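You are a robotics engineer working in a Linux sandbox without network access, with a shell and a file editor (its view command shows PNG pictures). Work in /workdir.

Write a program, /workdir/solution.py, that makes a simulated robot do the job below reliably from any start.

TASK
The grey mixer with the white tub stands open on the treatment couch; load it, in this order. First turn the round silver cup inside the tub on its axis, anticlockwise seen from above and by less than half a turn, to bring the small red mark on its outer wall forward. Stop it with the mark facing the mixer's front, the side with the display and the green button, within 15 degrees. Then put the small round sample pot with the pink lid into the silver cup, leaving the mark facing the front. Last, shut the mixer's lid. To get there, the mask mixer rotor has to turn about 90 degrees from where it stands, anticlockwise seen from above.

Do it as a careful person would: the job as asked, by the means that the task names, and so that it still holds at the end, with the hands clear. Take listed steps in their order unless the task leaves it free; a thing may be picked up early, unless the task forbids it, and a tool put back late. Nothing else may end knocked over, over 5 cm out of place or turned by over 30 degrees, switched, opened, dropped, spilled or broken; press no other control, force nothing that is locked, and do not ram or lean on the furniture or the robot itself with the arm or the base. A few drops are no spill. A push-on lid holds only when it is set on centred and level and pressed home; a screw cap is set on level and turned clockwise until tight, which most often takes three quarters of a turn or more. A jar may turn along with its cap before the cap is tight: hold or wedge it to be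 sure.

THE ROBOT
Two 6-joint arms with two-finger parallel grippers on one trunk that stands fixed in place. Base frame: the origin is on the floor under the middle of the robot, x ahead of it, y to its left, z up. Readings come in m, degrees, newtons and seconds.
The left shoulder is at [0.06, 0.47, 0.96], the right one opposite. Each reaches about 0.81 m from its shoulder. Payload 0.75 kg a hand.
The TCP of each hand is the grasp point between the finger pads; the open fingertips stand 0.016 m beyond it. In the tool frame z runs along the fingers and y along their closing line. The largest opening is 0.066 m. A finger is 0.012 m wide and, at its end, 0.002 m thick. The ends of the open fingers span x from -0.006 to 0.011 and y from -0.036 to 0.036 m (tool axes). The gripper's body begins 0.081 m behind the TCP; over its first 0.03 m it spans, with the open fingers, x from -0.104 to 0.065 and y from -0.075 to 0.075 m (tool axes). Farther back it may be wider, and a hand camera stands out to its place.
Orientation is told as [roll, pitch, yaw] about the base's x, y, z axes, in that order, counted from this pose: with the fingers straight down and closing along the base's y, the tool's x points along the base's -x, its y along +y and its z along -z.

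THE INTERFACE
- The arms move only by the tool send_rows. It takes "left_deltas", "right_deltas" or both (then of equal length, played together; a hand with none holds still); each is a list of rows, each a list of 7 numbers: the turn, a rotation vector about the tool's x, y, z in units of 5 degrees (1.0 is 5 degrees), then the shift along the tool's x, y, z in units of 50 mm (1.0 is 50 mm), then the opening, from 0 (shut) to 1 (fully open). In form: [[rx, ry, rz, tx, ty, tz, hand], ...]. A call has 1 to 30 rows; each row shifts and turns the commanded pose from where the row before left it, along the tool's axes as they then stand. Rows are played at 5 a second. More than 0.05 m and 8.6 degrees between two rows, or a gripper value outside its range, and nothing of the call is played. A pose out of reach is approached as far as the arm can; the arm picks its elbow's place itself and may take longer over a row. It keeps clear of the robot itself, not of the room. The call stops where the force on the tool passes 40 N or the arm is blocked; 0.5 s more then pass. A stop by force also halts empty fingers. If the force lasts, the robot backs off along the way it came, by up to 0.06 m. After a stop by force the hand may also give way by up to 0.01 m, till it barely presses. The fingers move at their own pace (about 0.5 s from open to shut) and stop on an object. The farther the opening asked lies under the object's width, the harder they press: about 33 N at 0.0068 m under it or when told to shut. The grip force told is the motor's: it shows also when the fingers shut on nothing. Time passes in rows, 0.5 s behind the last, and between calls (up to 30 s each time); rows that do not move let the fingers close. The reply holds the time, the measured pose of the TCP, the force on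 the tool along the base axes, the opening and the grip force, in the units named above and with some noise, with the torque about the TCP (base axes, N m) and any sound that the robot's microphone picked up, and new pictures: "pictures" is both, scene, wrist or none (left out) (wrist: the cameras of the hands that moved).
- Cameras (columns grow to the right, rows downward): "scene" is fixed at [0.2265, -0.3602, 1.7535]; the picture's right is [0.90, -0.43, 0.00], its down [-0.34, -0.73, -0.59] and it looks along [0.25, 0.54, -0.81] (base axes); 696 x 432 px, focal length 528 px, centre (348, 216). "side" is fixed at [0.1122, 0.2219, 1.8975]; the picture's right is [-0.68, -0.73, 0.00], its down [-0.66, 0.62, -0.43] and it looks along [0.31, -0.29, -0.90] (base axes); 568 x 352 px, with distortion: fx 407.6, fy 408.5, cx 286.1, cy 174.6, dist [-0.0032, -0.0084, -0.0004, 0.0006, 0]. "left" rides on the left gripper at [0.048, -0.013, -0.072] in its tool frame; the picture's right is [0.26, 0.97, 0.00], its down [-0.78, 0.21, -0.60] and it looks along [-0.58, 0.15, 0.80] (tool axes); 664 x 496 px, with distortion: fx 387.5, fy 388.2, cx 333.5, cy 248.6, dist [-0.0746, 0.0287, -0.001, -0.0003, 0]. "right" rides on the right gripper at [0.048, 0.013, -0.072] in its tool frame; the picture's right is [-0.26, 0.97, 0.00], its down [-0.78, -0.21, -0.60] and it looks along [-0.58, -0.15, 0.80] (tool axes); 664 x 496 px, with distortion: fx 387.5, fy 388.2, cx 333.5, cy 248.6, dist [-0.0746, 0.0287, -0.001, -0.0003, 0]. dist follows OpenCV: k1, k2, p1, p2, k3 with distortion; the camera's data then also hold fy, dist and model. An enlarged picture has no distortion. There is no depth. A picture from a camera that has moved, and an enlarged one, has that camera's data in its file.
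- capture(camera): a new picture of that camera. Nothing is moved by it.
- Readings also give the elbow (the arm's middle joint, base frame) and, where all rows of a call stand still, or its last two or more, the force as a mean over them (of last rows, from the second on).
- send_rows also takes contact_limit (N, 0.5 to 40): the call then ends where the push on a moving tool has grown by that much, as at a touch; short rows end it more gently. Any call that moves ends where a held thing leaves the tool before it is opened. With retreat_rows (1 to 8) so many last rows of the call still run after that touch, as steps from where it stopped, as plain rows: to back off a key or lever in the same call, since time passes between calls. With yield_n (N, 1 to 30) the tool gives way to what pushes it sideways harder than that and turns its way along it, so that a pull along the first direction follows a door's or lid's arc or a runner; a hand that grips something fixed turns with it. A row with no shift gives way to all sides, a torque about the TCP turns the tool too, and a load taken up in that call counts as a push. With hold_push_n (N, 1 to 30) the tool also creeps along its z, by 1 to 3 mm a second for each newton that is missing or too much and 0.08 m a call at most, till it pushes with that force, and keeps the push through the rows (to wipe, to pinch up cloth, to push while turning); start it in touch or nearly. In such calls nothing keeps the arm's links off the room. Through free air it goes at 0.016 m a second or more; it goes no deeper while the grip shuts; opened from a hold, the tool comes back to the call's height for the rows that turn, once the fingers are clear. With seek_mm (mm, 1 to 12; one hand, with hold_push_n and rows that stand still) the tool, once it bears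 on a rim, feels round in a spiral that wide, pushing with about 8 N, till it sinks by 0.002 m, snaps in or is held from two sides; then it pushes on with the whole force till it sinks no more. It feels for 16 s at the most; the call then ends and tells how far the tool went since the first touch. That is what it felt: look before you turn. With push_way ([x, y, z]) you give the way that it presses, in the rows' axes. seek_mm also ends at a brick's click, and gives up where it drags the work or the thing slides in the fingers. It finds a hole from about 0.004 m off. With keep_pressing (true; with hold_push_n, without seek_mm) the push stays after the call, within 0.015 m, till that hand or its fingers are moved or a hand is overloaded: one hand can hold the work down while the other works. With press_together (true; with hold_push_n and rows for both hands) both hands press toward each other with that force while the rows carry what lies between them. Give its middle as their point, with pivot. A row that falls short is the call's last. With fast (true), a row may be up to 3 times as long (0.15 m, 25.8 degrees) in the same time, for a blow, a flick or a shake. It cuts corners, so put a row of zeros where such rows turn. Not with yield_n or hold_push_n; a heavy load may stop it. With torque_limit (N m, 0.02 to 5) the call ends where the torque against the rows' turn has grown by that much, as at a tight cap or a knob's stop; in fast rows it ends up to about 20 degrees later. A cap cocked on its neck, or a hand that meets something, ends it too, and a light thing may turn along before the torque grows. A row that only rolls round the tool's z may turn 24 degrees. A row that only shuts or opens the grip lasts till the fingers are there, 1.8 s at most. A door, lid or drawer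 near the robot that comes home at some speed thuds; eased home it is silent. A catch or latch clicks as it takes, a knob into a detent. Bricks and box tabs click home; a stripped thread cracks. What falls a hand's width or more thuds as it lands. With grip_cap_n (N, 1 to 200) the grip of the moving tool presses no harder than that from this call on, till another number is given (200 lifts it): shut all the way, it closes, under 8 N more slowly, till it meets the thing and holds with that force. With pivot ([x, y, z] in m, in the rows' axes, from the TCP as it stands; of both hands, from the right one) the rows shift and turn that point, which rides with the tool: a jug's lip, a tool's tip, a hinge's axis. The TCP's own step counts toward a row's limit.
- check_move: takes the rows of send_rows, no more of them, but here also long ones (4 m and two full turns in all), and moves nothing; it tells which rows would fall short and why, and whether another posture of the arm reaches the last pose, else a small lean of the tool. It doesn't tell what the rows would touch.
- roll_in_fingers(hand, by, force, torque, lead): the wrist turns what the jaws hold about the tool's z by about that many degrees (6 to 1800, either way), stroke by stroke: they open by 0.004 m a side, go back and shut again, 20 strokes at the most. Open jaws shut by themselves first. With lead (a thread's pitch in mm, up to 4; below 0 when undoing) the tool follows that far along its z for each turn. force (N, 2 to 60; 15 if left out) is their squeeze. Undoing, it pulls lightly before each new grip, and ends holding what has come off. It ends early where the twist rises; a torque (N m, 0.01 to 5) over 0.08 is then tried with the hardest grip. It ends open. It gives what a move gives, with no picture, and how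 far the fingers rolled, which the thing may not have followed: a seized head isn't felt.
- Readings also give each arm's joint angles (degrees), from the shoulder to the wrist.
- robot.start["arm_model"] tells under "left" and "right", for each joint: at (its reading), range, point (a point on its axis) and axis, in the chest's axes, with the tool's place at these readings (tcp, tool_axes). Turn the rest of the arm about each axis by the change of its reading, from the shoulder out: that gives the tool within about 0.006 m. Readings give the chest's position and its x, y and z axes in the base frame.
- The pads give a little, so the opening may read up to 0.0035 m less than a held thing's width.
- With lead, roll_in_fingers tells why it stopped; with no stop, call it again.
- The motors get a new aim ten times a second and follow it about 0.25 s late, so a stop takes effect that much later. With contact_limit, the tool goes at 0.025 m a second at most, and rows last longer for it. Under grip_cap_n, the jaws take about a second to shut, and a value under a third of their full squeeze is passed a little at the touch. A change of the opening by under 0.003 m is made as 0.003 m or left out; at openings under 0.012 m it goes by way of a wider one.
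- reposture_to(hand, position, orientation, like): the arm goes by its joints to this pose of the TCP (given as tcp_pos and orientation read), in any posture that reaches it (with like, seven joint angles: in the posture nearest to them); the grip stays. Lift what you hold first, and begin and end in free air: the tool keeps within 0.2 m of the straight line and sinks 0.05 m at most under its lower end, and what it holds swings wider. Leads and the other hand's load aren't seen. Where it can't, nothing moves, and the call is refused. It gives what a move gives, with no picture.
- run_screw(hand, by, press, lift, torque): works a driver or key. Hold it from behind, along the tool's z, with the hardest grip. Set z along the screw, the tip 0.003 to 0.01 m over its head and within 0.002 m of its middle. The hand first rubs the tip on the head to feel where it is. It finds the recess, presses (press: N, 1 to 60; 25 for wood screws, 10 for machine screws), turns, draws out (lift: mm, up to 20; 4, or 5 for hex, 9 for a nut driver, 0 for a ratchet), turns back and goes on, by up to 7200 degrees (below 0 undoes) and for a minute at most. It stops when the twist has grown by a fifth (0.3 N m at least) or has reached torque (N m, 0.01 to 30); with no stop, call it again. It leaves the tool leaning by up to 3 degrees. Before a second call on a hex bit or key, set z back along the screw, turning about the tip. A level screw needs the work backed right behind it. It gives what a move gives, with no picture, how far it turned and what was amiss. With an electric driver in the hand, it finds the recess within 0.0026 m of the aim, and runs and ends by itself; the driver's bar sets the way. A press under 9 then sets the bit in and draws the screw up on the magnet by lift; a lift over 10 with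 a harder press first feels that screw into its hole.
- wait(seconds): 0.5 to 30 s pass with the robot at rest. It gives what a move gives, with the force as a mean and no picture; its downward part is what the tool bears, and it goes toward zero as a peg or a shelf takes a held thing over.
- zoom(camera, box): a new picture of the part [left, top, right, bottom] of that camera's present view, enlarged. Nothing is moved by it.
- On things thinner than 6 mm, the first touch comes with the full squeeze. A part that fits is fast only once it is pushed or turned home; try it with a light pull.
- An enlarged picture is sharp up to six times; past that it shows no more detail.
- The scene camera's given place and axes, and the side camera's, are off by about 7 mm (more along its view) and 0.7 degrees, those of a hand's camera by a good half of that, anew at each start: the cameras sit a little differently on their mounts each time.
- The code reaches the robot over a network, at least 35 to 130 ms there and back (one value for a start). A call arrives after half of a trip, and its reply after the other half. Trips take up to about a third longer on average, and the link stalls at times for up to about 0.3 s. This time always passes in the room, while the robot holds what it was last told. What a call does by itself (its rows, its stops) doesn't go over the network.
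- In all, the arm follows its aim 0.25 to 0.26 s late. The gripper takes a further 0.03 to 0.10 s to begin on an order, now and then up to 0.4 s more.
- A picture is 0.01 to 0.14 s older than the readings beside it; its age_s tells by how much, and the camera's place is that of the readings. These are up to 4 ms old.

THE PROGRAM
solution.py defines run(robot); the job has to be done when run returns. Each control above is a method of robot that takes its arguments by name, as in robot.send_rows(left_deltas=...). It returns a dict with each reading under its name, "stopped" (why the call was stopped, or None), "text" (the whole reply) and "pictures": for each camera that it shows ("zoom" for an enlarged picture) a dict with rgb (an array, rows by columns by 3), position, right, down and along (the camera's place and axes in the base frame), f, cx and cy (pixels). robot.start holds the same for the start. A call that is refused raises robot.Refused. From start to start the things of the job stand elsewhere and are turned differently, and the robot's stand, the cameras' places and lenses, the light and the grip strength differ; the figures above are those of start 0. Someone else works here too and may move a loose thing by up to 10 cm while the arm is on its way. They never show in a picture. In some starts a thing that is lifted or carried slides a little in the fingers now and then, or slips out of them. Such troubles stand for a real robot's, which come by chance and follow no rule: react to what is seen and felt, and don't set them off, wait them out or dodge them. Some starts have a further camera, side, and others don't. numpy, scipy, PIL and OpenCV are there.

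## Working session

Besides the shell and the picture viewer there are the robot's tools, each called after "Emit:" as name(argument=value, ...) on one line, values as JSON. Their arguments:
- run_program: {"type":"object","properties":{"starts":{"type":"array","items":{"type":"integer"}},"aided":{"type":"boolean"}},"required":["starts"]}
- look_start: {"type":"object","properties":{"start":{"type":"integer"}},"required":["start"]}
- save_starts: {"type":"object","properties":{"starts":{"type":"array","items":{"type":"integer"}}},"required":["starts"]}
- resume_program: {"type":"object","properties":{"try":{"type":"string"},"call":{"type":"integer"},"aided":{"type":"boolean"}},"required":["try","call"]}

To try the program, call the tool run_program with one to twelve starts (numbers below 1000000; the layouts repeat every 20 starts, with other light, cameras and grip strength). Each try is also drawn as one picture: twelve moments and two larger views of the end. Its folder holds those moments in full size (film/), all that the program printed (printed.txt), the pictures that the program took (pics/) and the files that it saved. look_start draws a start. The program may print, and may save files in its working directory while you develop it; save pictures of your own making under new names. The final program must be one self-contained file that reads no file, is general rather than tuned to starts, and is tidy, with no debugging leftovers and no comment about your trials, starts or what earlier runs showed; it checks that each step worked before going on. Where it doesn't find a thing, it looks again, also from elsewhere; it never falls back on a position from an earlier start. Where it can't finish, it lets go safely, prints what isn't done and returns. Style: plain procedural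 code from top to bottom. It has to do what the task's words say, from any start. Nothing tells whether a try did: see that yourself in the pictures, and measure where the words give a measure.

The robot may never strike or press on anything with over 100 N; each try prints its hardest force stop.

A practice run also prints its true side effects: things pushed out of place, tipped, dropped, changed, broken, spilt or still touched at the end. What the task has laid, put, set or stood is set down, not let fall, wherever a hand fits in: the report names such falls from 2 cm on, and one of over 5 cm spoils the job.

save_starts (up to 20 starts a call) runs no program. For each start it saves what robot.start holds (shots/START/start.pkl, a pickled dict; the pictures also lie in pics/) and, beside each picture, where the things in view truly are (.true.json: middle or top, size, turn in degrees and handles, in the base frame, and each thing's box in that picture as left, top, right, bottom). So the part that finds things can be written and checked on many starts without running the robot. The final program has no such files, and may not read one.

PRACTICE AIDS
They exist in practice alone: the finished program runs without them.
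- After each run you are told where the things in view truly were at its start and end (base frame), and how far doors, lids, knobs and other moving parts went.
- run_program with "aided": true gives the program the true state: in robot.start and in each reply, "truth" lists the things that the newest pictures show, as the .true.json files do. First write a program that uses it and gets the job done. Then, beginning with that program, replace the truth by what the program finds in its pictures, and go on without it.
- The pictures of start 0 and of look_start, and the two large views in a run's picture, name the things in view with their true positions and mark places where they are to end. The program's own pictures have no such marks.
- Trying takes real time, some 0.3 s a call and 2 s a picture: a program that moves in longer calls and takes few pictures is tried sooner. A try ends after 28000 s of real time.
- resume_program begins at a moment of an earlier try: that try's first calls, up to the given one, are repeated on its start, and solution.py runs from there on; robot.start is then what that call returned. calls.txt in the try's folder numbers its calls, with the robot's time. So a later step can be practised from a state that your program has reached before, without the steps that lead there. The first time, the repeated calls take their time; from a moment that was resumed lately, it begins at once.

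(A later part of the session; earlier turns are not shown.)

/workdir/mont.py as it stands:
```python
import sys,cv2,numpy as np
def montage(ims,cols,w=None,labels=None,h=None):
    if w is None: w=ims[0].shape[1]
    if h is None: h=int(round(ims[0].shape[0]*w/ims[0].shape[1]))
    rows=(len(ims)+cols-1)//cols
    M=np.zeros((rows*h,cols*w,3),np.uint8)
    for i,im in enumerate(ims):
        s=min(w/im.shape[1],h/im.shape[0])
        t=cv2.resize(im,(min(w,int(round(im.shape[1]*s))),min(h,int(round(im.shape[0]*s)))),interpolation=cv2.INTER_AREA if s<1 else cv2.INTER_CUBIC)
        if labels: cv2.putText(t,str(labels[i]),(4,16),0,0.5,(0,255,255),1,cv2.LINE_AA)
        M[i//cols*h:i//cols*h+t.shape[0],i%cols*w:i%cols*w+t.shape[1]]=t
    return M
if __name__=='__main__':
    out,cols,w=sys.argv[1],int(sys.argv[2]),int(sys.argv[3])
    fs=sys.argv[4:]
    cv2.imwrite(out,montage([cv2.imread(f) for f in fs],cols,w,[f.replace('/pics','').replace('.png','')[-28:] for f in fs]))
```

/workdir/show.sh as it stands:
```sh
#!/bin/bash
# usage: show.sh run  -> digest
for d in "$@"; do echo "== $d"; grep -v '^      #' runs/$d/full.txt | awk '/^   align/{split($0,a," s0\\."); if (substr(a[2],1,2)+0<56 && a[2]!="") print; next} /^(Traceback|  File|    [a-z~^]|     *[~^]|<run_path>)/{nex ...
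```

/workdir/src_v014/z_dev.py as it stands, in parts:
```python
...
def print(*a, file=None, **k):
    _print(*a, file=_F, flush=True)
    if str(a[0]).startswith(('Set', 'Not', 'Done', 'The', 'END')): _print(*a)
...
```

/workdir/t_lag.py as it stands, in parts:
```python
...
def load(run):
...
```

```bash
cd /workdir && grep -v '^Traceback\|^  File\|^    [a-z~^]\|^ *[~^]\|^<run_path' runs/015_start101/full.txt | cut -c1-175 | head -90
```

```text
MIXER [0.448 0.026] yaw 45.0 None ['0.95', '0.80']
      #3 t8.8 r n2 [0.3049, -0.4701, 1.1893] F [-9.8, 0.6, -11.7] g 0.0659 0.1 q [0, -16, 0, 81, 0, 114, 0] R None L None P None  
      #4 t11.1 l n8 [0.3796, 0.0706, 1.0373] F [0.1, -1.6, 5.7] g 0.0659 0.0 q [43, 20, 0, 69, 20, 77, 53] R None L None P None  
   align #5 left far n126 s0.73 off [0.0, 0.0, 1.8] tw [0.3, 2.9, 0.5] jump [0.0, 0.0, 1.8] lid 85 M [0.4499, 0.0237] None None
MARK #6 90.5 true None
SWING left 6.9 4 22.4 lean 12@ 109 hd 248 cl  4 b 48 r  12 z0.844
      #7 t20.7 l n18 [0.4394, 0.0251, 0.9351] F [15.0, -19.1, 2.9] g 0.04 0.0 q [51, 40, 0, 53, -6, 73, -13] R None L None P None  
      #8 t21.6 l n1 [0.4379, 0.0298, 0.9254] F [18.7, -22.6, 0.0] g 0.04 0.1 q [51, 40, 0, 56, -7, 71, -13] R None L None P None  
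      #9 t22.4 l n1 [0.4369, 0.0288, 0.9296] F [3.9, -3.2, -7.4] g 0.04 0.0 q [52, 39, 0, 55, -7, 71, -13] R None L None P None  
   align #10 left near n69 s0.69 off [0.6, 0.7, 1.1] tw [0.4, 3.1, 1.8] jump [0.6, 0.7, -0.7] lid 85 M [0.4499, 0.0237] None None
      #11 t24.4 l n4 [0.4501, 0.0214, 0.8735] F [-3.0, 3.9, 3.5] g 0.04 0.1 q [51, 45, 0, 56, -7, 64, -14] R None L None P None  
   align #12 left near n48 s0.74 off [0.2, -0.7, 0.8] tw [1.0, 2.6, 1.6] jump [-0.4, -1.5, -0.3] lid 85 M [0.4499, 0.0237] None None
      #13 t26.4 l n4 [0.4524, 0.0236, 0.8398] F [-5.7, 6.1, 2.9] g 0.04 0.0 q [50, 47, 0, 59, -6, 60, -14] R None L None P None  
      #14 t27.4 l n2 [0.451, 0.027, 0.8363] F [19.0, -20.2, -2.8] g 0.0397 0.1 q [50, 47, 0, 60, -7, 59, -13] R None L None P None  
      #15 t28.4 l n2 [0.4481, 0.0253, 0.84] F [3.4, -1.6, -8.4] g 0.0397 0.0 q [51, 46, 0, 60, -7, 59, -13] R None L None P None  
      #16 t29.3 l n1 [0.4464, 0.0231, 0.8422] F [3.6, -1.7, -7.3] g 0.0397 0.1 q [51, 46, 0, 60, -6, 59, -14] R None L None P None  
      #17 t35.5 l n4 [0.4525, 0.025, 0.845] F [9.4, -6.0, -10.7] g 0.0554 0.0 q [50, 46, 0, 60, -7, 59, -14] R None L None P None  
      #18 t37.6 l n7 [0.4515, 0.0254, 0.8444] F [-12.7, 21.6, -0.5] g 0.0559 0.0 q [52, 48, 0, 56, -11, 64, 10] R None L None P None  
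      #19 t39.4 l n4 [0.4474, 0.0206, 0.8459] F [-12.8, 17.2, -0.1] g 0.0297 0.1 q [52, 48, 0, 56, -11, 64, 10] R None L None P None  
      #20 t40.8 l n4 [0.4447, 0.0216, 0.8733] F [0.1, -1.7, -8.0] g 0.0297 0.0 q [52, 46, 0, 54, -10, 68, 9] R None L None P None  
      #21 t42.6 l n5 [0.4461, 0.0207, 0.8801] F [16.3, -23.2, -2.9] g 0.0397 0.1 q [51, 43, 0, 58, -6, 64, -14] R None L None P None  
      #22 t43.6 l n2 [0.4489, 0.0231, 0.8769] F [-14.9, 17.3, -1.1] g 0.0397 0.0 q [51, 44, 0, 58, -6, 64, -14] R None L None P None  
      #23 t44.6 l n1 [0.4491, 0.0227, 0.8752] F [-7.8, 10.6, 1.8] g 0.0397 0.0 q [51, 44, 0, 58, -6, 63, -14] R None L None P None  
   align #24 left near n55 s0.83 off [-0.7, 0.0, -0.9] tw [1.3, 2.8, 1.6] jump [-1.0, 0.7, -1.7] lid 85 M [0.4499, 0.0237] None None
      #25 t46.6 l n4 [0.451, 0.0204, 0.8471] F [2.4, -3.1, 5.5] g 0.0397 0.0 q [51, 46, 0, 59, -7, 59, -13] R None L None P None  
      #26 t47.6 l n2 [0.4481, 0.023, 0.843] F [14.7, -20.2, -3.0] g 0.0397 0.1 q [51, 46, 0, 60, -6, 59, -14] R None L None P None  
      #27 t48.5 l n1 [0.4485, 0.0235, 0.8429] F [1.3, -1.9, -8.4] g 0.0397 0.0 q [51, 46, 0, 60, -6, 59, -14] R None L None P None  
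      #28 t49.4 l n1 [0.4497, 0.0219, 0.8455] F [7.5, -7.3, -6.4] g 0.0397 0.1 q [51, 46, 0, 60, -7, 59, -13] R None L None P None  
      #29 t51.1 l n4 [0.4538, 0.0236, 0.8499] F [10.0, -9.2, -5.7] g 0.0629 0.0 q [50, 45, 0, 60, -7, 59, -13] R None L None P None  
      #30 t53.1 l n7 [0.4535, 0.0243, 0.8494] F [-18.3, 25.8, -1.4] g 0.0629 0.1 q [52, 48, 0, 55, -11, 64, 11] R None L None P None  
      #31 t55.0 l n4 [0.4639, 0.0344, 0.8513] F [-7.8, 18.8, 4.1] g 0.0319 4.6 q [51, 48, 0, 55, -13, 65, 10] R None L None P None  
      #32 t56.6 l n5 [0.453, 0.0311, 0.8536] F [9.7, 1.1, -23.5] g 0.0316 4.0 q [51, 48, 0, 55, -11, 67, 11] R None L None P None  
      #33 t57.9 l n3 [0.4404, 0.0251, 0.8547] F [1.0, 9.0, -35.3] g 0.0324 6.3 q [52, 48, 0, 54, -10, 69, 10] R None L None P None  
      #34 t59.0 l n3 [0.4299, 0.0167, 0.8542] F [4.2, -11.6, 0.8] g 0.0308 0.7 q [54, 48, 0, 54, -10, 69, 8] R None L None P None stopped in row 3 (left hand): the force on th
Setback (turn the cup's mark to the front): the left hand was stopped: stopped in row 3 (left hand): the force on the tool passed its limit at 40 N (the readings are from afte
      #35 t60.5 l n4 [0.4299, 0.0168, 0.8542] F [2.7, -11.3, 0.7] g 0.0305 1.1 q [54, 48, 0, 54, -10, 69, 8] R None L None P None  stops so far: 1, the hardest at 40 N
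      #36 t62.5 l n7 [0.4189, 0.0359, 0.8582] F [-1.0, 1.6, 4.0] g 0.0308 1.7 q [53, 48, 0, 53, -9, 77, 8] R None L None P None stopped in row 7 (left hand): the force on the 
      #37 t63.9 l n22 [0.4081, 0.0379, 0.8594] F [2.0, -6.2, 6.0] g 0.0305 0.1 q [54, 49, 0, 51, -9, 81, 9] R None L None P None stopped in row 4 (left hand): the force on the
The left hand could not be cleared: the left hand was stopped: stopped in row 4 (left hand): the force on the tool passed its limit at 40 N (the readings are from after the st
      #38 t65.5 l n15 [0.3969, 0.0288, 0.8582] F [7.7, -8.4, 0.4] g 0.064 0.1 q [55, 48, 0, 52, -6, 80, 17] R None L None P None stopped in row 4 (left hand): the force on the
Setback (turn the cup's mark to the front): the left hand was stopped: stopped in row 4 (left hand): the force on the tool passed its limit at 40 N (the readings are from afte
      #39 t67.2 l n4 [0.4049, 0.0374, 0.8591] F [-7.3, 19.5, -3.1] g 0.0402 2.8 q [54, 48, 0, 52, -8, 80, 15] R None L None P None  stops so far: 4, the hardest at 40 N
      #40 t68.5 l n8 [0.3937, 0.0352, 0.8591] F [-2.1, 0.3, 0.0] g 0.0394 0.1 q [55, 48, 0, 52, -7, 82, 15] R None L None P None stopped in row 4 (left hand): the force on the
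      #41 t70.2 l n19 [0.3887, 0.0451, 0.8597] F [5.7, -10.9, 6.9] g 0.0397 1.0 q [55, 47, 0, 55, -8, 83, 16] R None L None P None stopped in row 4 (left hand): the force on t
The left hand could not be cleared: the left hand was stopped: stopped in row 4 (left hand): the force on the tool passed its limit at 40 N (the readings are from after the st
      #42 t71.7 l n13 [0.3879, 0.048, 0.8619] F [7.1, 0.4, 0.5] g 0.0632 1.7 q [55, 47, 0, 53, -8, 85, 17] R None L None P None stopped in row 4 (left hand): the force on the 
Setback (turn the cup's mark to the front): the left hand was stopped: stopped in row 4 (left hand): the force on the tool passed its limit at 40 N (the readings are from afte
      #43 t73.3 l n4 [0.3916, 0.0565, 0.8602] F [-9.2, 27.5, -2.9] g 0.0416 5.2 q [54, 48, 0, 53, -9, 86, 16] R None L None P None  stops so far: 7, the hardest at 40 N
      #44 t74.8 l n8 [0.3805, 0.0525, 0.8595] F [2.5, 0.7, -2.5] g 0.0408 1.3 q [55, 48, 0, 52, -8, 88, 16] R None L None P None stopped in row 5 (left hand): the force on the
      #45 t76.2 l n19 [0.3763, 0.0585, 0.8589] F [-19.3, 28.3, -3.4] g 0.0402 0.1 q [55, 47, 0, 54, -8, 88, 19] R None L None P None stopped in row 3 (left hand): the force on
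The left hand could not be cleared: the left hand was stopped: stopped in row 3 (left hand): the force on the tool passed its limit at 40 N (the readings are from after the st
      #46 t78.0 l n14 [0.3723, 0.0505, 0.8771] F [-2.2, 4.4, 2.0] g 0.0659 0.1 q [54, 44, 0, 56, -3, 85, 25] R None L None P None stopped in row 5 (left hand): the force on th
Setback (turn the cup's mark to the front): the left hand was stopped: stopped in row 5 (left hand): the force on the tool passed its limit at 40 N (the readings are from afte
      #47 t79.6 l n4 [0.3707, 0.0519, 0.8716] F [-12.3, 18.1, -1.0] g 0.04 0.1 q [55, 45, 0, 56, -4, 86, 25] R None L None P None  stops so far: 10, the hardest at 40 N
      #48 t81.9 l n8 [0.3686, 0.0437, 0.9347] F [-14.5, 23.4, -5.0] g 0.04 0.0 q [55, 46, 0, 41, -4, 101, 24] R None L None P None  stops so far: 10, the hardest at 40 N
      #49 t86.2 l n18 [0.3058, 0.4742, 1.1788] F [10.9, -2.3, 8.6] g 0.04 0.0 q [0, -16, 0, 84, 0, 112, -1] R None L None P None  stops so far: 10, the hardest at 40 N
      #50 t89.9 l n15 [0.3707, 0.0571, 1.061] F [-8.9, 8.0, 4.0] g 0.0653 0.0 q [46, 19, 0, 67, 17, 76, 55] R None L None P None  stops so far: 10, the hardest at 40 N
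      #51 t91.0 l n2 [0.376, 0.0546, 1.0419] F [-9.9, 3.9, 3.2] g 0.0651 0.0 q [46, 21, 0, 68, 18, 74, 53] R None L None P None  stops so far: 10, the hardest at 40 N
     reach miss [-2.7, -6.5, 3.0] 7.6
   align #52 left far n46 s0.27 off [-0.7, 0.0, -0.9] tw [1.3, 2.8, 1.6] jump [0.0, 0.0, 0.0] lid 85 M [0.4499, 0.0237] None None
Setback (turn the cup's mark to the front): the mixer is not where it was
      #53 t95.5 l n15 [0.3131, 0.4737, 1.1781] F [11.8, -1.3, 7.8] g 0.0659 0.1 q [0, -15, 0, 83, -1, 112, 0] R None L None P None  stops so far: 10, the hardest at 40 N
      #56 t103.7 l n1 [0.3031, 0.4728, 1.1881] F [3.4, -1.9, -7.1] g 0.0659 0.0 q [0, -16, 0, 82, 0, 115, 0] R None L None P None  stops so far: 10, the hardest at 40 N
      #57 t104.8 r n2 [0.3054, -0.4695, 1.192] F [12.9, -2.4, 12.9] g 0.0659 0.0 q [0, -16, 0, 81, 0, 115, 0] R None L None P None  stops so far: 10, the hardest at 40 N
      #60 t115.4 l n17 [0.2704, 0.1945, 1.1963] F [-8.3, 12.2, -14.3] g 0.0659 0.0 q [52, 4, 0, 57, 0, 118, 53] R None L None P None  stops so far: 10, the hardest at 40 N
     reach miss [-6.6, 4.4, 4.5] 9.1
      #61 t119.3 r n16 [0.2764, -0.191, 1.1928] F [-9.7, -13.0, -14.8] g 0.0659 0.0 q [52, 5, 0, 57, 0, 117, 52] R None L None P None  stops so far: 10, the hardest at 40 N
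Setback (turn the cup's mark to the front): the mixer is not to be seen
      #64 t128.8 l n10 [0.3118, 0.4658, 1.1889] F [11.6, -1.5, 11.3] g 0.0659 0.0 q [1, -15, 0, 81, 0, 114, 0] R None L None P None  stops so far: 10, the hardest at 40 N
      #65 t131.4 r n10 [0.3055, -0.467, 1.1924] F [12.2, 0.6, 12.0] g 0.0659 0.1 q [0, -16, 0, 81, 0, 115, 0] R None L None P None  stops so far: 10, the hardest at 40 N
      #68 t139.6 l n1 [0.3062, 0.4709, 1.1911] F [10.8, -0.6, 8.8] g 0.0659 0.0 q [0, -16, 0, 81, 0, 114, 0] R None L None P None  stops so far: 10, the hardest at 40 N
      #69 t140.8 r n2 [0.3064, -0.4703, 1.192] F [-9.8, -0.5, -13.1] g 0.0659 0.1 q [0, -16, 0, 81, 0, 114, 0] R None L None P None  stops so far: 10, the hardest at 40 N
      #72 t150.7 l n16 [0.2678, 0.1938, 1.1961] F [-7.8, 11.7, -14.3] g 0.0659 0.3 q [53, 4, 0, 57, 0, 118, 53] R None L None P None  stops so far: 10, the hardest at 40 N
     reach miss [-9.2, 3.7, 4.3] 10.8
      #73 t154.9 r n18 [0.2776, -0.1909, 1.1921] F [-9.7, -12.7, -15.4] g 0.0659 0.0 q [52, 5, 0, 57, 0, 117, 52] R None L None P None  stops so far: 10, the hardest at 40 N
Setback (turn the cup's mark to the front): the mixer is not to be seen
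      #76 t164.6 l n10 [0.311, 0.4666, 1.1875] F [10.9, -0.5, 10.2] g 0.0659 0.0 q [0, -15, 0, 81, 0, 114, 0] R None L None P None  stops so far: 10, the hardest at 40 N
      #77 t167.3 r n10 [0.3041, -0.4703, 1.1921] F [11.5, 1.3, 12.1] g 0.0659 0.0 q [0, -16, 0, 81, 0, 115, 0] R None L None P None  stops so far: 10, the hardest at 40 N
      #80 t174.8 l n1 [0.3055, 0.4706, 1.1911] F [3.8, -1.5, -4.0] g 0.0659 0.1 q [0, -16, 0, 81, 0, 114, 0] R None L None P None  stops so far: 10, the hardest at 40 N
      #81 t176.0 r n2 [0.3047, -0.4697, 1.1925] F [-10.1, 1.4, -11.3] g 0.0659 0.1 q [0, -16, 0, 81, 0, 115, 0] R None L None P None  stops so far: 10, the hardest at 40 N
      #84 t186.3 l n17 [0.2703, 0.1937, 1.1963] F [-7.1, 12.8, -13.8] g 0.0659 0.0 q [52, 4, 0, 57, 0, 118, 53] R None L None P None  stops so far: 10, the hardest at 40 N
     reach miss [-6.7, 3.6, 4.5] 8.8
      #85 t190.3 r n17 [0.2775, -0.1919, 1.1931] F [-9.1, -12.9, -15.4] g 0.0659 0.0 q [52, 5, 0, 56, 0, 117, 52] R None L None P None  stops so far: 10, the hardest at 40 N
Setback (turn the cup's mark to the front): the mixer is not to be seen
      #88 t199.7 l n10 [0.3096, 0.4665, 1.1876] F [11.4, -1.5, 10.0] g 0.0659 0.1 q [0, -15, 0, 81, 0, 114, 0] R None L None P None  stops so far: 10, the hardest at 40 N
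      #89 t202.4 r n10 [0.3051, -0.4694, 1.192] F [12.2, 1.6, 11.9] g 0.0659 0.0 q [0, -16, 0, 81, 0, 115, 0] R None L None P None  stops so far: 10, the hardest at 40 N
      #92 t209.8 l n1 [0.3064, 0.4707, 1.1894] F [2.0, -1.5, -7.8] g 0.0659 0.0 q [0, -16, 0, 81, 0, 114, 0] R None L None P None  stops so far: 10, the hardest at 40 N
      #93 t210.8 r n2 [0.3046, -0.4677, 1.1916] F [-8.6, 1.2, -7.3] g 0.0659 0.0 q [0, -16, 0, 81, 0, 115, 0] R None L None P None  stops so far: 10, the hardest at 40 N
      #96 t221.1 l n18 [0.2704, 0.1936, 1.1955] F [-8.3, 12.3, -14.0] g 0.0659 0.1 q [52, 4, 0, 57, 0, 118, 53] R None L None P None  stops so far: 10, the hardest at 40 N
     reach miss [-6.6, 3.5, 3.7] 8.3
```

View /workdir/runs/015_start101/film.png

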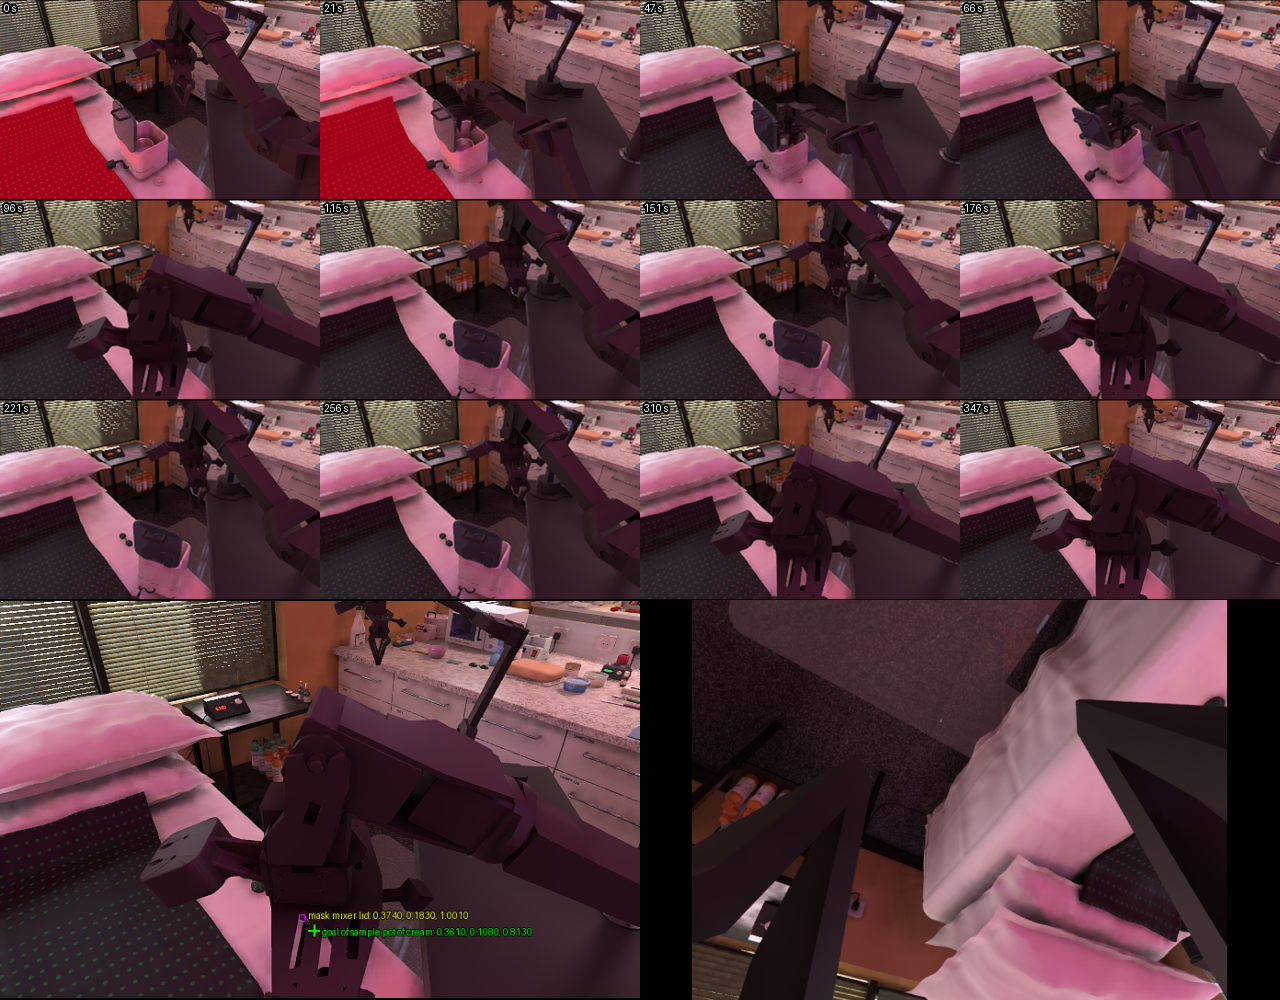

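```bash
cd /workdir && sed -n 24,36p runs/015_start101/calls.txt | cut -c1-200; cp solution.py /tmp/sol_keep.py; cat > solution.py <<'EOF'
import cv2, numpy as np
def run(robot):
    def shot(tag, rep, k):
        cv2.imwrite(f'{tag}.png', rep['pictures'][k]['rgb'][..., ::-1])
    r = robot.capture(camera='left'); shot('a_left', r, 'left')
    for t in r.get('truth', []): print(t)
    shot('a_zoom', robot.zoom(camera='left', box=[130, 150, 570, 480]), 'zoom')
    shot('a_scene', robot.capture(camera='scene'), 'scene')
EOF
```

```text
24 44.7 s capture
25 46.6 s send_rows
26 47.6 s send_rows
27 48.5 s send_rows
28 49.4 s send_rows
29 51.1 s send_rows
30 53.1 s send_rows
31 55.0 s send_rows
32 56.6 s send_rows
33 57.9 s send_rows
34 59.0 s send_rows
35 60.5 s send_rows
36 62.5 s send_rows
```

Emit:
resume_program(try="015_start101", call=31, aided=true)

```text
start 101: the program ran to its end; ended at 55 s after 3 calls; force stops 0; side effects: mask mixer rotor is still touched; mask mixer lid is still touched; picture: runs/016_start101/film.png
truly, at the start (base frame, m): mask mixer rotor middle [0.453, 0.028, 0.813], turned to 180.0 degrees (shut 0.0, open 360.0); sample pot of cream middle [0.375, 0.126, 0.749], turned 17.0 degrees; mask mixer rotor cup top [0.453, 0.028, 0.802], turned 135.0 degrees; mask mixer lid middle [0.508, 0.083, 0.98], turned to 85.0 degrees (shut 0.0, open 100.0)
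truly, at the end (base frame, m): mask mixer rotor middle [0.454, 0.028, 0.813], turned to 224.3 degrees (shut 0.0, open 360.0); sample pot of cream middle [0.375, 0.126, 0.749], turned 17.0 degrees; mask mixer rotor cup top [0.454, 0.028, 0.803], turned 179.0 degrees; mask mixer lid middle [0.514, 0.084, 0.981], turned to 87.3 degrees (shut 0.0, open 100.0); mask mixer middle [0.434, 0.009, 0.816], turned -46.0 degrees; mask mixer cord middle [0.537, 0.065, 0.754]; mask mixer plug middle [0.575, 0.09, 0.765], turned -49.0 degrees; mask mixer start button middle [0.397, -0.095, 0.786], slid to -0.0 (shut 0.0, open 0.003); pair of eye shields middle [0.57, -0.089, 0.748], turned -45.0 degrees; red light mat middle [0.559, 0.377, 0.74], its own corners [[-0.115, 0.748, 0.632], [0.949, -0.321, 0.822], [1.223, -0.051, 0.827], [0.167, 1.03, 0.631]], 87% lying open
truly, parts that move: mask mixer rotor turns from 0 (shut) to 360 (open) degrees: 180 at the start, 177.4 to 224.6 on the way, 224.3 at the end; mask mixer lid turns from 0 (shut) to 100 (open) degrees: 85 at the start, 85 to 87.3 on the way, 87.3 at the end; mask mixer start button slides from 0 (shut) to 3 (open) mm: -0 at the start, -0 to -0 on the way, -0 at the end
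{'name': 'mask mixer rotor', 'centre': [0.454, 0.028, 0.813], 'moves': 'turns', 'axis': [0.01, -0.01, 1.0], 'pivot': [0.454, 0.028, 0.801], 'now': 224.3, 'shut_open': [0.0, 360.0]}
{'name': 'sample pot of cream', 'centre': [0.375, 0.126, 0.749], 'size': [0.031, 0.031, 0.019], 'yaw': 17.0, 'tilt': 0, 'foot_top_z': [0.74, 0.759]}
{'name': 'mask mixer rotor cup', 'top': [0.454, 0.028, 0.803], 'size': [0.072, 0.072], 'yaw': 179.0}
{'name': 'mask mixer lid', 'centre': [0.514, 0.084, 0.981], 'handles': [[0.535, 0.104, 1.035]], 'moves': 'turns', 'axis': [-0.7, 0.72, 0.01], 'pivot': [0.514, 0.085, 0.896], 'now': 87.3, 'shut_open': [0.0, 100.0]}
{'name': 'mask mixer', 'centre': [0.434, 0.009, 0.816], 'size': [0.16, 0.215, 0.15], 'yaw': -46.0, 'tilt': 1, 'foot_top_z': [0.74, 0.891]}
{'name': 'mask mixer cord', 'centre': [0.537, 0.065, 0.754], 'corners': [[0.521, 0.094, 0.761], [0.51, 0.09, 0.765], [0.544, 0.036, 0.743], [0.555, 0.044, 0.744]], 'top_z': 0.773}
{'name': 'mask mixer plug', 'centre': [0.575, 0.09, 0.765], 'size': [0.03, 0.052, 0.045], 'yaw': -49.0, 'tilt': 3, 'foot_top_z': [0.741, 0.789]}
{'name': 'mask mixer start button', 'centre': [0.397, -0.095, 0.786], 'handles': [[0.395, -0.096, 0.787]], 'moves': 'slides', 'axis': [0.65, 0.64, -0.41], 'now': -0.0, 'shut_open': [0.0, 0.003]}
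{'name': 'pair of eye shields', 'centre': [0.57, -0.089, 0.748], 'size': [0.104, 0.034, 0.016], 'yaw': -45.0, 'tilt': 0, 'foot_top_z': [0.74, 0.756]}
{'name': 'red light mat', 'centre': [0.559, 0.377, 0.74], 'corners': [[1.223, -0.051, 0.827], [0.167, 1.03, 0.631], [-0.115, 0.748, 0.632], [0.949, -0.321, 0.822]], 'top_z': 0.827, 'own_corners': [[-0.115, 0.748, 0.632], [0.949, -0.321, 0.822], [1.223, -0.051, 0.827], [0.167, 1.03, 0.631]], 'lies_open': 0.87}
```

```bash
cd /workdir && cp /tmp/sol_keep.py solution.py; ls runs/016_start101; python mont.py v/m.png 2 660 runs/016_start101/a_left.png runs/016_start101/a_zoom.png runs/015_start101/o024_align.jpg runs/016_start101/a_scene.png
```

```text
a_left.png
a_scene.png
a_zoom.png
calls.txt
film
film.png
pics
printed.txt
solution.py
```

View /workdir/v/m.png

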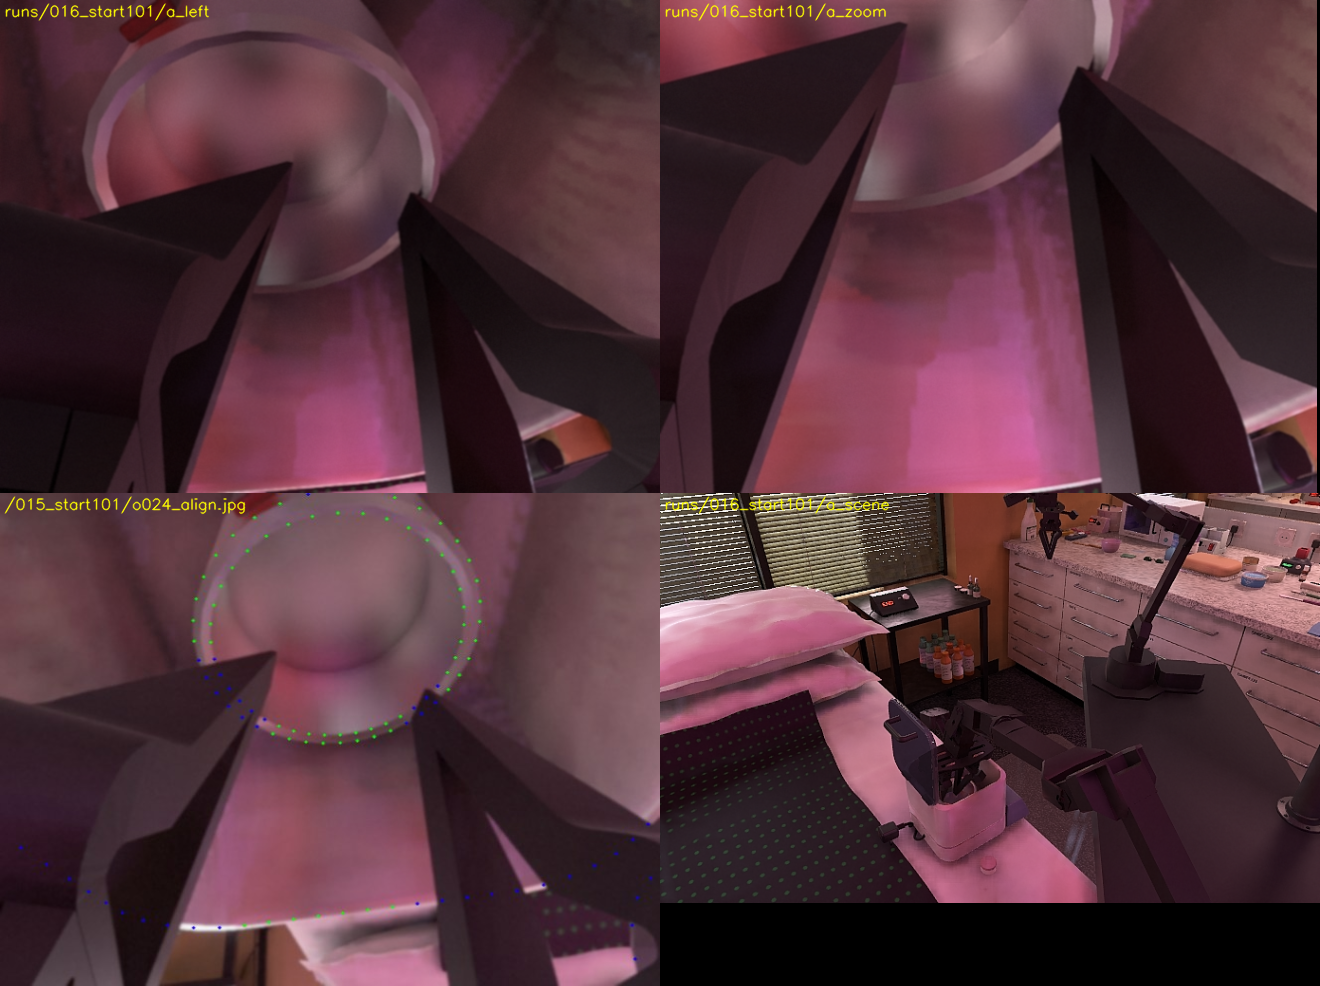

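```bash
cd /workdir && cat > t_sw.py <<'EOF'
import pickle,sys,glob,numpy as np
for d in sys.argv[1:]:
    try: C=pickle.load(open(f'{d}/calls.pkl','rb'))
    except Exception as e: continue
    C=[c for c in C if c[1]=='send_rows']
    out=[]
    for a,b,c,e in zip(C,C[1:],C[2:],C[3:]):
        h='left' if 'left_deltas' in b[2] else 'right'
        rows=b[2][h+'_deltas']
        if 'grip_cap_n' in b[2] and rows[-1][6]>0.7 and h+'_deltas' in a[2] and b[3][h+'_tcp_pos'][2]>0.82 and b[3][h+'_finger_gap']>0.044:
            P=[np.array(x[3].get(h+'_tcp_pos',[0,0,0]))*1000 for x in (a,b,c,e)]
            out.append('g%.0f/%.0f up%+.0f xy%.0f cl%.0f dt%.0f'%(b[3][h+'_finger_gap']*1000,c[3].get(h+'_finger_gap',0)*1000,P[1][2]-P[0][2],np.hypot(*(P[1]-P[0])[:2]),np.hypot(*(P[3]-P[2])[:2]),b[3]['time']-a[3]['time']))
    print(d[5:],' | '.join(out))
EOF
python t_sw.py runs/01[0145]_*; ./show.sh 015_start106 015_start107 | cut -c1-150
```

```text
011_start12 g55/56 up+1 xy2 cl1 dt6 | g57/58 up+1 xy3 cl2 dt7 | g58/58 up+3 xy5 cl2 dt7 | g56/56 up+2 xy3 cl2 dt6 | g59/59 up+1 xy2 cl2 dt7
011_start14 g58/58 up+1 xy2 cl0 dt7 | g60/60 up+0 xy1 cl0 dt7
011_start2 g57/58 up+0 xy1 cl0 dt6 | g58/59 up+0 xy1 cl1 dt6
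011_start5 g56/57 up+2 xy4 cl1 dt6 | g57/58 up-0 xy3 cl2 dt6 | g59/60 up+1 xy2 cl1 dt6 | g52/52 up+2 xy4 cl0 dt6 | g56/57 up+0 xy2 cl2 dt6
014_start1001 g57/57 up+3 xy7 cl5 dt6 | g57/57 up+2 xy6 cl1 dt6 | g53/53 up+3 xy5 cl6 dt6 | g58/58 up+2 xy4 cl2 dt6
014_start1005 g56/56 up+1 xy2 cl1 dt6 | g59/60 up+1 xy2 cl1 dt7 | g59/59 up+0 xy3 cl4 dt6 | g55/55 up+1 xy3 cl0 dt7
014_start1019 g59/60 up+2 xy2 cl1 dt6 | g59/60 up+2 xy2 cl1 dt6
014_start15 g58/59 up+1 xy2 cl1 dt6 | g57/57 up+1 xy1 cl2 dt6
014_start16 g60/61 up-0 xy0 cl1 dt7 | g58/58 up-1 xy1 cl0 dt7
014_start17 g61/62 up+2 xy1 cl0 dt6 | g60/60 up+0 xy3 cl0 dt6 | g58/59 up+1 xy3 cl2 dt6 | g59/60 up+0 xy1 cl1 dt6
014_start18 g60/60 up+3 xy1 cl2 dt6 | g57/58 up+0 xy4 cl2 dt6 | g60/60 up+3 xy2 cl1 dt6 | g58/58 up+0 xy1 cl1 dt6
014_start8 g58/59 up-0 xy2 cl0 dt6 | g61/62 up+1 xy2 cl1 dt6
015_start100 g58/60 up+1 xy1 cl1 dt6 | g60/60 up+0 xy1 cl2 dt6
015_start101 g55/56 up+3 xy6 cl6 dt6 | g63/63 up+4 xy4 cl14 dt2
015_start102 g57/58 up-1 xy1 cl3 dt6 | g59/60 up-0 xy1 cl1 dt6
015_start103 g60/61 up-0 xy0 cl1 dt6 | g60/60 up+0 xy0 cl1 dt6
015_start104 g58/58 up+0 xy1 cl2 dt6 | g60/60 up+0 xy1 cl1 dt6
015_start105 g60/61 up+4 xy3 cl1 dt6 | g56/56 up+2 xy3 cl1 dt6 | g59/60 up+3 xy5 cl1 dt7 | g56/56 up-1 xy3 cl4 dt6 | g56/57 up+2 xy5 cl1 dt7
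015_start106 g60/60 up+1 xy2 cl1 dt6 | g59/59 up+1 xy2 cl1 dt6
015_start107 g60/61 up-0 xy0 cl1 dt7 | g56/56 up-1 xy1 cl0 dt7
015_start108 g60/61 up+1 xy1 cl1 dt6 | g60/60 up+0 xy1 cl1 dt6
015_start109 g51/54 up+1 xy1 cl0 dt6 | g52/52 up+1 xy1 cl1 dt6 | g56/57 up+1 xy2 cl2 dt6 | g52/56 up-1 xy0 cl1 dt6
== 015_start106
MIXER [ 0.439 -0.104] yaw -0.3 None ['0.94', '0.93']
MARK #5 90.5 true None
SWING right 1.8 2 44.8 lean  4@ 158 hd 168 cl  9 b 59 r-118 z0.844
MARK #36 178.0 true None
POT #42 [0.4113, 0.1082, 0.7403] None None ['44/0.93p', '31/0.64', '24/0.49', '23/0.48']
CARRY left 8.4 lean  0@ 180 hd   0 cl 44 b 60 r -46 z0.763 -> lean  0@ 180 hd  60 cl 27 b 63 r-113 z0.763 [0.35841374 0.06815534 0.74      ]
POT #45 [0.4138, 0.1132, 0.7417] None None ['43/0.89p']
POT #49 [0.4115, 0.1138, 0.7409] None None ['37/0.77p']
POT #68 [0.3583, 0.066, 0.7394] None None ['41/0.86p', '20/0.41', '16/0.51', '18/0.39p']
CARRY right 3.4 lean 10@ 250 hd 250 cl 12 b 43 r 168 z0.763 -> lean  5@ 140 hd 140 cl 12 b 60 r -92 z0.826 None
POT #74 [0.36, 0.0602, 0.736] None None ['38/0.80p']
POT #79 None None None ['10/0.20p']
POT #82 [0.4235, 0.0678, 0.7378] None None ['42/0.87p', '21/0.43', '17/0.47', '11/0.59']
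CARRY left 8.5 lean  5@  80 hd  80 cl 21 b 51 r-125 z0.761 -> lean  5@  50 hd  50 cl 24 b 65 r -98 z0.763 [0.35841374 0.06815534 0.74      ]
POT #85 [0.4149, 0.0644, 0.74] None None ['37/0.76p']
POT #90 None None None ['30/0.62']
POT #92 [0.4132, 0.0589, 0.7373] None None ['43/0.89p', '17/0.45', '18/0.43', '17/0.45']
CARRY left 8.7 lean  5@  90 hd  90 cl 15 b 53 r-137 z0.760 -> lean  5@  50 hd  50 cl 24 b 65 r -98 z0.763 [0.35841374 0.06815534 0.74      ]
POT #95 [0.4144, 0.0655, 0.7397] None None ['35/0.72p']
POT #100 None None None ['29/0.61']
POT #102 [0.4138, 0.0581, 0.7364] None None ['40/0.82p', '16/0.47', '18/0.36', '9/0.65']
CARRY left 8.7 lean 10@  90 hd  90 cl 22 b 58 r-133 z0.760 -> lean 10@  40 hd  40 cl 21 b 63 r -84 z0.763 [0.35841374 0.06815534 0.74      ]
POT #105 [0.414, 0.0648, 0.7401] None None ['37/0.78p']
POT #110 None None None ['36/0.75']
POT #112 [0.4139, 0.059, 0.7375] None None ['40/0.83p', '22/0.46', '15/0.51', '19/0.39']
CARRY left 8.7 lean  5@  90 hd  90 cl 15 b 53 r-137 z0.761 -> lean  5@  50 hd  50 cl 24 b 65 r -98 z0.763 [0.35841374 0.06815534 0.74      ]
POT #115 [0.4144, 0.0653, 0.7399] None None ['38/0.78p']
POT #120 None None None ['29/0.61']
POT #122 [0.4136, 0.0581, 0.7378] None None ['40/0.83p', '24/0.50', '14/0.50', '18/0.38']
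CARRY left 8.7 lean 10@  90 hd  90 cl 22 b 58 r-133 z0.761 -> lean 10@  40 hd  40 cl 21 b 63 r -84 z0.763 [0.35841374 0.06815534 0.74      ]
POT #125 [0.4141, 0.0649, 0.7402] None None ['35/0.73p']
POT #129 None None None ['37/0.78']
POT #131 [0.4136, 0.0587, 0.7379] None None ['37/0.78p', '21/0.44', '16/0.48', '18/0.41']
CARRY left 8.7 lean  5@  90 hd  90 cl 15 b 53 r-137 z0.761 -> lean  5@  50 hd  50 cl 24 b 65 r -98 z0.763 [0.35841374 0.06815534 0.74      ]
POT #134 [0.4148, 0.0649, 0.7406] None None ['38/0.80p']
POT #138 None None None ['37/0.77']
Setback (put the sample pot into the cup): the pot does not get into the cup
POT #146 [0.419, 0.0562, 0.7383] None None ['44/0.92p', '24/0.49', '22/0.46', '18/0.45']
CARRY left 8.4 lean  5@  90 hd  90 cl 19 b 52 r-136 z0.761 -> lean  5@  50 hd  50 cl 24 b 64 r -98 z0.763 [0.36280189 0.06223831 0.74      ]
POT #149 [0.4188, 0.06, 0.7398] None None ['40/0.83p']
POT #153 None None None ['28/0.58']
POT #156 [0.4187, 0.0529, 0.7353] None None ['40/0.83p', '23/0.48', '21/0.44', '12/0.50']
CARRY left 8.5 lean  5@  90 hd  90 cl 15 b 51 r-137 z0.758 -> lean  5@  50 hd  50 cl 24 b 64 r -98 z0.763 [0.36280189 0.06223831 0.74      ]
POT #159 [0.4181, 0.06, 0.7408] None None ['36/0.75p']
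POT #163 None None None ['36/0.76']
POT #166 [0.419, 0.0532, 0.7358] None None ['40/0.83p', '26/0.55', '18/0.44', '14/0.50']
CARRY left 8.5 lean  5@  90 hd  90 cl 16 b 51 r-137 z0.759 -> lean  5@  50 hd  50 cl 24 b 64 r -98 z0.763 [0.36280189 0.06223831 0.74      ]
POT #169 [0.4188, 0.0598, 0.7404] None None ['35/0.72p']
POT #173 None None None ['40/0.82']
POT #175 [0.4181, 0.0532, 0.7393] None None ['40/0.84p', '22/0.45', '15/0.48', '15/0.42']
CARRY left 8.5 lean  5@  90 hd  90 cl 16 b 52 r-137 z0.762 -> lean  5@  50 hd  50 cl 24 b 64 r -98 z0.763 [0.36280189 0.06223831 0.74      ]
POT #178 [0.4187, 0.0599, 0.7399] None None ['39/0.81p']
POT #183 None None None ['29/0.60']
POT #185 [0.4183, 0.0531, 0.737] None None ['40/0.83p', '17/0.47', '18/0.38', '14/0.44']
CARRY left 8.5 lean  5@  90 hd  90 cl 16 b 52 r-137 z0.760 -> lean  5@  50 hd  50 cl 24 b 64 r -98 z0.763 [0.36280189 0.06223831 0.74      ]
POT #188 [0.4191, 0.0598, 0.7399] None None ['38/0.79p']
POT #193 None None None ['29/0.61']
POT #195 [0.4176, 0.0534, 0.7389] None None ['41/0.85p', '21/0.43', '18/0.36', '13/0.43']
CARRY left 8.5 lean  5@  90 hd  90 cl 16 b 52 r-137 z0.762 -> lean  5@  50 hd  50 cl 24 b 64 r -98 z0.763 [0.36280189 0.06223831 0.74      ]
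POT #198 [0.4189, 0.06, 0.7404] None None ['39/0.82p']
POT #202 None None None ['28/0.58']
POT #204 [0.4175, 0.0533, 0.736] None None ['38/0.78p', '27/0.57', '19/0.55', '18/0.55']
CARRY left 8.5 lean  5@  90 hd  90 cl 16 b 52 r-137 z0.759 -> lean  5@  50 hd  50 cl 24 b 64 r -98 z0.763 [0.36280189 0.06223831 0.74      ]
POT #207 [0.4189, 0.0599, 0.7402] None None ['35/0.74p']
POT #211 None None None ['29/0.61']
POT #214 [0.4189, 0.0528, 0.7354] None None ['42/0.88p', '20/0.42', '20/0.42', '15/0.35']
CARRY left 8.5 lean  5@  90 hd  90 cl 15 b 51 r-137 z0.759 -> lean  5@  50 hd  50 cl 24 b 64 r -98 z0.763 [0.36280189 0.06223831 0.74      ]
POT #217 [0.4187, 0.0601, 0.7407] None None ['39/0.81p']
POT #222 None None None ['35/0.73']
Setback (put the sample pot into the cup): the pot does not get into the cup
POT #230 [0.4187, 0.0558, 0.7375] None None ['43/0.90p', '22/0.46', '22/0.45', '19/0.41']
CARRY left 8.4 lean  5@  90 hd  90 cl 18 b 52 r-137 z0.761 -> lean  5@  50 hd  50 cl 24 b 64 r -98 z0.763 [0.36276271 0.06264796 0.74      ]
POT #233 [0.4187, 0.0596, 0.7403] None None ['38/0.79p']
POT #238 None None None ['28/0.58']
POT #240 [0.4182, 0.0529, 0.7362] None None ['39/0.81p', '26/0.54', '15/0.56', '14/0.58']
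CARRY left 8.6 lean 10@  90 hd  90 cl 23 b 57 r-133 z0.759 -> lean 10@  40 hd  40 cl 21 b 63 r -84 z0.763 [0.36276271 0.06264796 0.74      ]
POT #243 [0.4179, 0.0595, 0.7392] None None ['36/0.75p']
POT #247 None None None ['35/0.74']
POT #249 [0.4185, 0.0529, 0.7355] None None ['38/0.79p', '18/0.37', '15/0.41', '17/0.35']
CARRY left 8.6 lean 10@  90 hd  90 cl 23 b 57 r-133 z0.759 -> lean 10@  40 hd  40 cl 21 b 63 r -84 z0.763 [0.36276271 0.06264796 0.74      ]
POT #252 [0.4182, 0.0595, 0.74] None None ['35/0.74p']
POT #257 [0.4171, 0.0596, 0.7408] None None ['37/0.76p']
     reach miss [6.1, -2.7, 2.1] 7.0
POT #276 [0.3666, 0.0614, 0.7403] None None ['40/0.83p', '22/0.46', '18/0.55', '20/0.41']
CARRY right 4.4 lean 10@ 250 hd 250 cl  9 b 43 r 167 z0.763 -> lean  5@ 140 hd 140 cl 12 b 60 r -93 z0.826 None
POT #284 [0.3599, 0.062, 0.7402] None None ['41/0.85p']
POT #289 [0.3606, 0.0609, 0.7391] None None ['40/0.84p']
POT #310 [0.4523, -0.103, 0.7986] None None ['46/0.95p']
MARK #312 178.0 true None
LID
Done.
END t=609 calls=325 cpu=180
#320 t590.4 r n27 [0.4065, -0.1542, 0.9147] F [-3.5, -6.6, 10.7] g 0.0 22.6 q [35, 17, 0, 98, 21, 51, 22] R None L None P None  heard: thud
#321 t592.0 r n5 [0.4062, -0.154, 0.9152] F [-5.4, -3.2, -1.4] g 0.0 23.0 q [35, 16, 0, 98, 20, 51, 22] R None L None P None stopped in row 5 (right h
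== 015_start107
MIXER [ 0.381 -0.145] yaw 0.1 None ['0.96', '0.65']
MARK #5 89.5 true None
SWING right 1.8 2 45.2 lean  4@ 157 hd 167 cl  9 b 81 r-120 z0.844
MARK #28 179.5 true None
POT #34 [0.4067, 0.1225, 0.7368] None None ['43/0.89p', '23/0.47', '22/0.46', '21/0.43']
CARRY left 5.9 lean  0@ 180 hd 360 cl116 b 69 r -48 z0.760 -> lean  0@ 180 hd 360 cl 34 b 61 r -59 z0.763 [0.33778326 0.04048519 0.74      ]
POT #37 [0.4131, 0.1237, 0.7453] None None ['40/0.83p']
POT #41 [0.4113, 0.1233, 0.7467] None None ['36/0.75p']
POT #59 [0.3375, 0.0419, 0.7376] None None ['41/0.85p', '29/0.61', '23/0.49', '23/0.48']
CARRY right 1.4 lean  5@ 230 hd 230 cl 38 b 47 r-169 z0.761 -> lean  5@ 140 hd 140 cl 11 b 82 r -92 z0.825 None
POT #65 [0.3321, 0.0402, 0.7398] None None ['42/0.87p']
POT #69 None None None ['8/0.16']
POT #74 [0.3888, -0.0386, 0.7439] None None ['42/0.88p', '22/0.59', '20/0.41', '19/0.41']
CARRY left 8.0 lean 25@  90 hd 270 cl 11 b 53 r  48 z0.769 -> lean 25@ 180 hd   0 cl 36 b 76 r -90 z0.765 [0.33778326 0.04048519 0.74      ]
POT #76 [0.3729, -0.042, 0.7415] None None ['40/0.84p']
POT #81 None None None ['36/0.76']
POT #85 [0.379, -0.039, 0.7386] None None ['42/0.88p', '28/0.59', '26/0.55', '26/0.53']
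CARRY left 8.2 lean 30@  90 hd  90 cl 17 b 62 r-123 z0.761 -> lean 30@  30 hd  30 cl 59 b 56 r -64 z0.763 [0.33778326 0.04048519 0.74      ]
POT #90 [0.3708, -0.0423, 0.7399] None None ['38/0.79p']
POT #92 [0.3713, -0.042, 0.7421] None None ['33/0.70p']
POT #109 [0.3458, 0.0423, 0.7374] None None ['40/0.84p', '22/0.56', '21/0.44p', '15/0.60']
CARRY right 1.5 lean  5@ 230 hd 230 cl 33 b 45 r-170 z0.761 -> lean  5@ 140 hd 140 cl 11 b 82 r -92 z0.825 None
POT #114 [0.3405, 0.0404, 0.7396] None None ['42/0.87p']
POT #118 [0.3412, 0.0407, 0.741] None None ['36/0.75p']
POT #140 [0.3933, -0.152, 0.7984] None None ['45/0.94p']
MARK #142 176.5 true None
LID
Done.
END t=348 calls=155 cpu=74
#150 t329.9 r n7 [0.354, -0.2084, 0.9195] F [-4.2, -3.3, -1.4] g 0.0 25.9 q [32, 5, 0, 114, 24, 50, 19] R None L None P None stopped in row 5 (right h
```

```bash
cd /workdir && python mont.py v/m.png 3 440 runs/015_start106/o085_pot.jpg runs/015_start106/o090_pot.jpg runs/015_start106/o110_pot.jpg runs/015_start106/o173_pot.jpg runs/015_start107/o081_pot.jpg runs/015_start107/o092_pot.jpg; cat t_pot6.py | head -40; ls runs
```

```text
import pickle,glob,numpy as np
np.set_printoptions(precision=2,suppress=True,linewidth=170)
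for f in sorted(glob.glob('/tmp/pot_*.pkl')):
    R=pickle.load(open(f,'rb'));B={}
    for r in R:
        if r[3] and r[4]*r[5]>B.get(r[:2],(0,)*6)[4]*B.get(r[:2],(0,)*6)[5]: B[r[:2]]=r
    pink=lambda r: r[6]<.02 and r[7]>.12 and r[8]>.04
    T=sorted(B.values(),key=lambda r:r[5]);F=sorted([r for r in R if not r[3] and pink(r) and r[4]>15],key=lambda r:-r[5])
    print(f,len(T),'true lowest',[(r[0][:3]+'_'+r[0][9:],r[1],round(float(r[4])),round(float(r[5]),2),'p'*int(pink(r))) for r in T[:6]],'notpink',sum(not pink(r) for r in T))
    print('    false top',[(r[0][:3]+'_'+r[0][9:],r[1],round(float(r[4])),round(float(r[5]),2),round(float(r[9]),2)) for r in F[:5]])
    near=np.array([r[10:13] for r in T if r[2]<.1 and r[15]<.78])*1e3;print('    near err mean',near.mean(0),'sd',near.std(0),'median share',np.median([r[5] for r in T]).round(2))
002_start0
003_start10
004_start14
004_start2
005_start2
006_start2
007_start0
007_start1
007_start10
007_start9
008_start0
008_start14
008_start9
009_start0
009_start1
009_start10
009_start5
009_start9
010_start11
010_start13
010_start19
010_start3
010_start4
010_start5
010_start6
010_start7
011_start12
011_start14
011_start2
011_start5
014_start1001
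014_start1005
014_start1019
014_start15
014_start16
014_start17
014_start18
014_start8
015_start100
015_start101
015_start102
015_start103
015_start104
015_start105
015_start106
015_start107
015_start108
015_start109
016_start101
```

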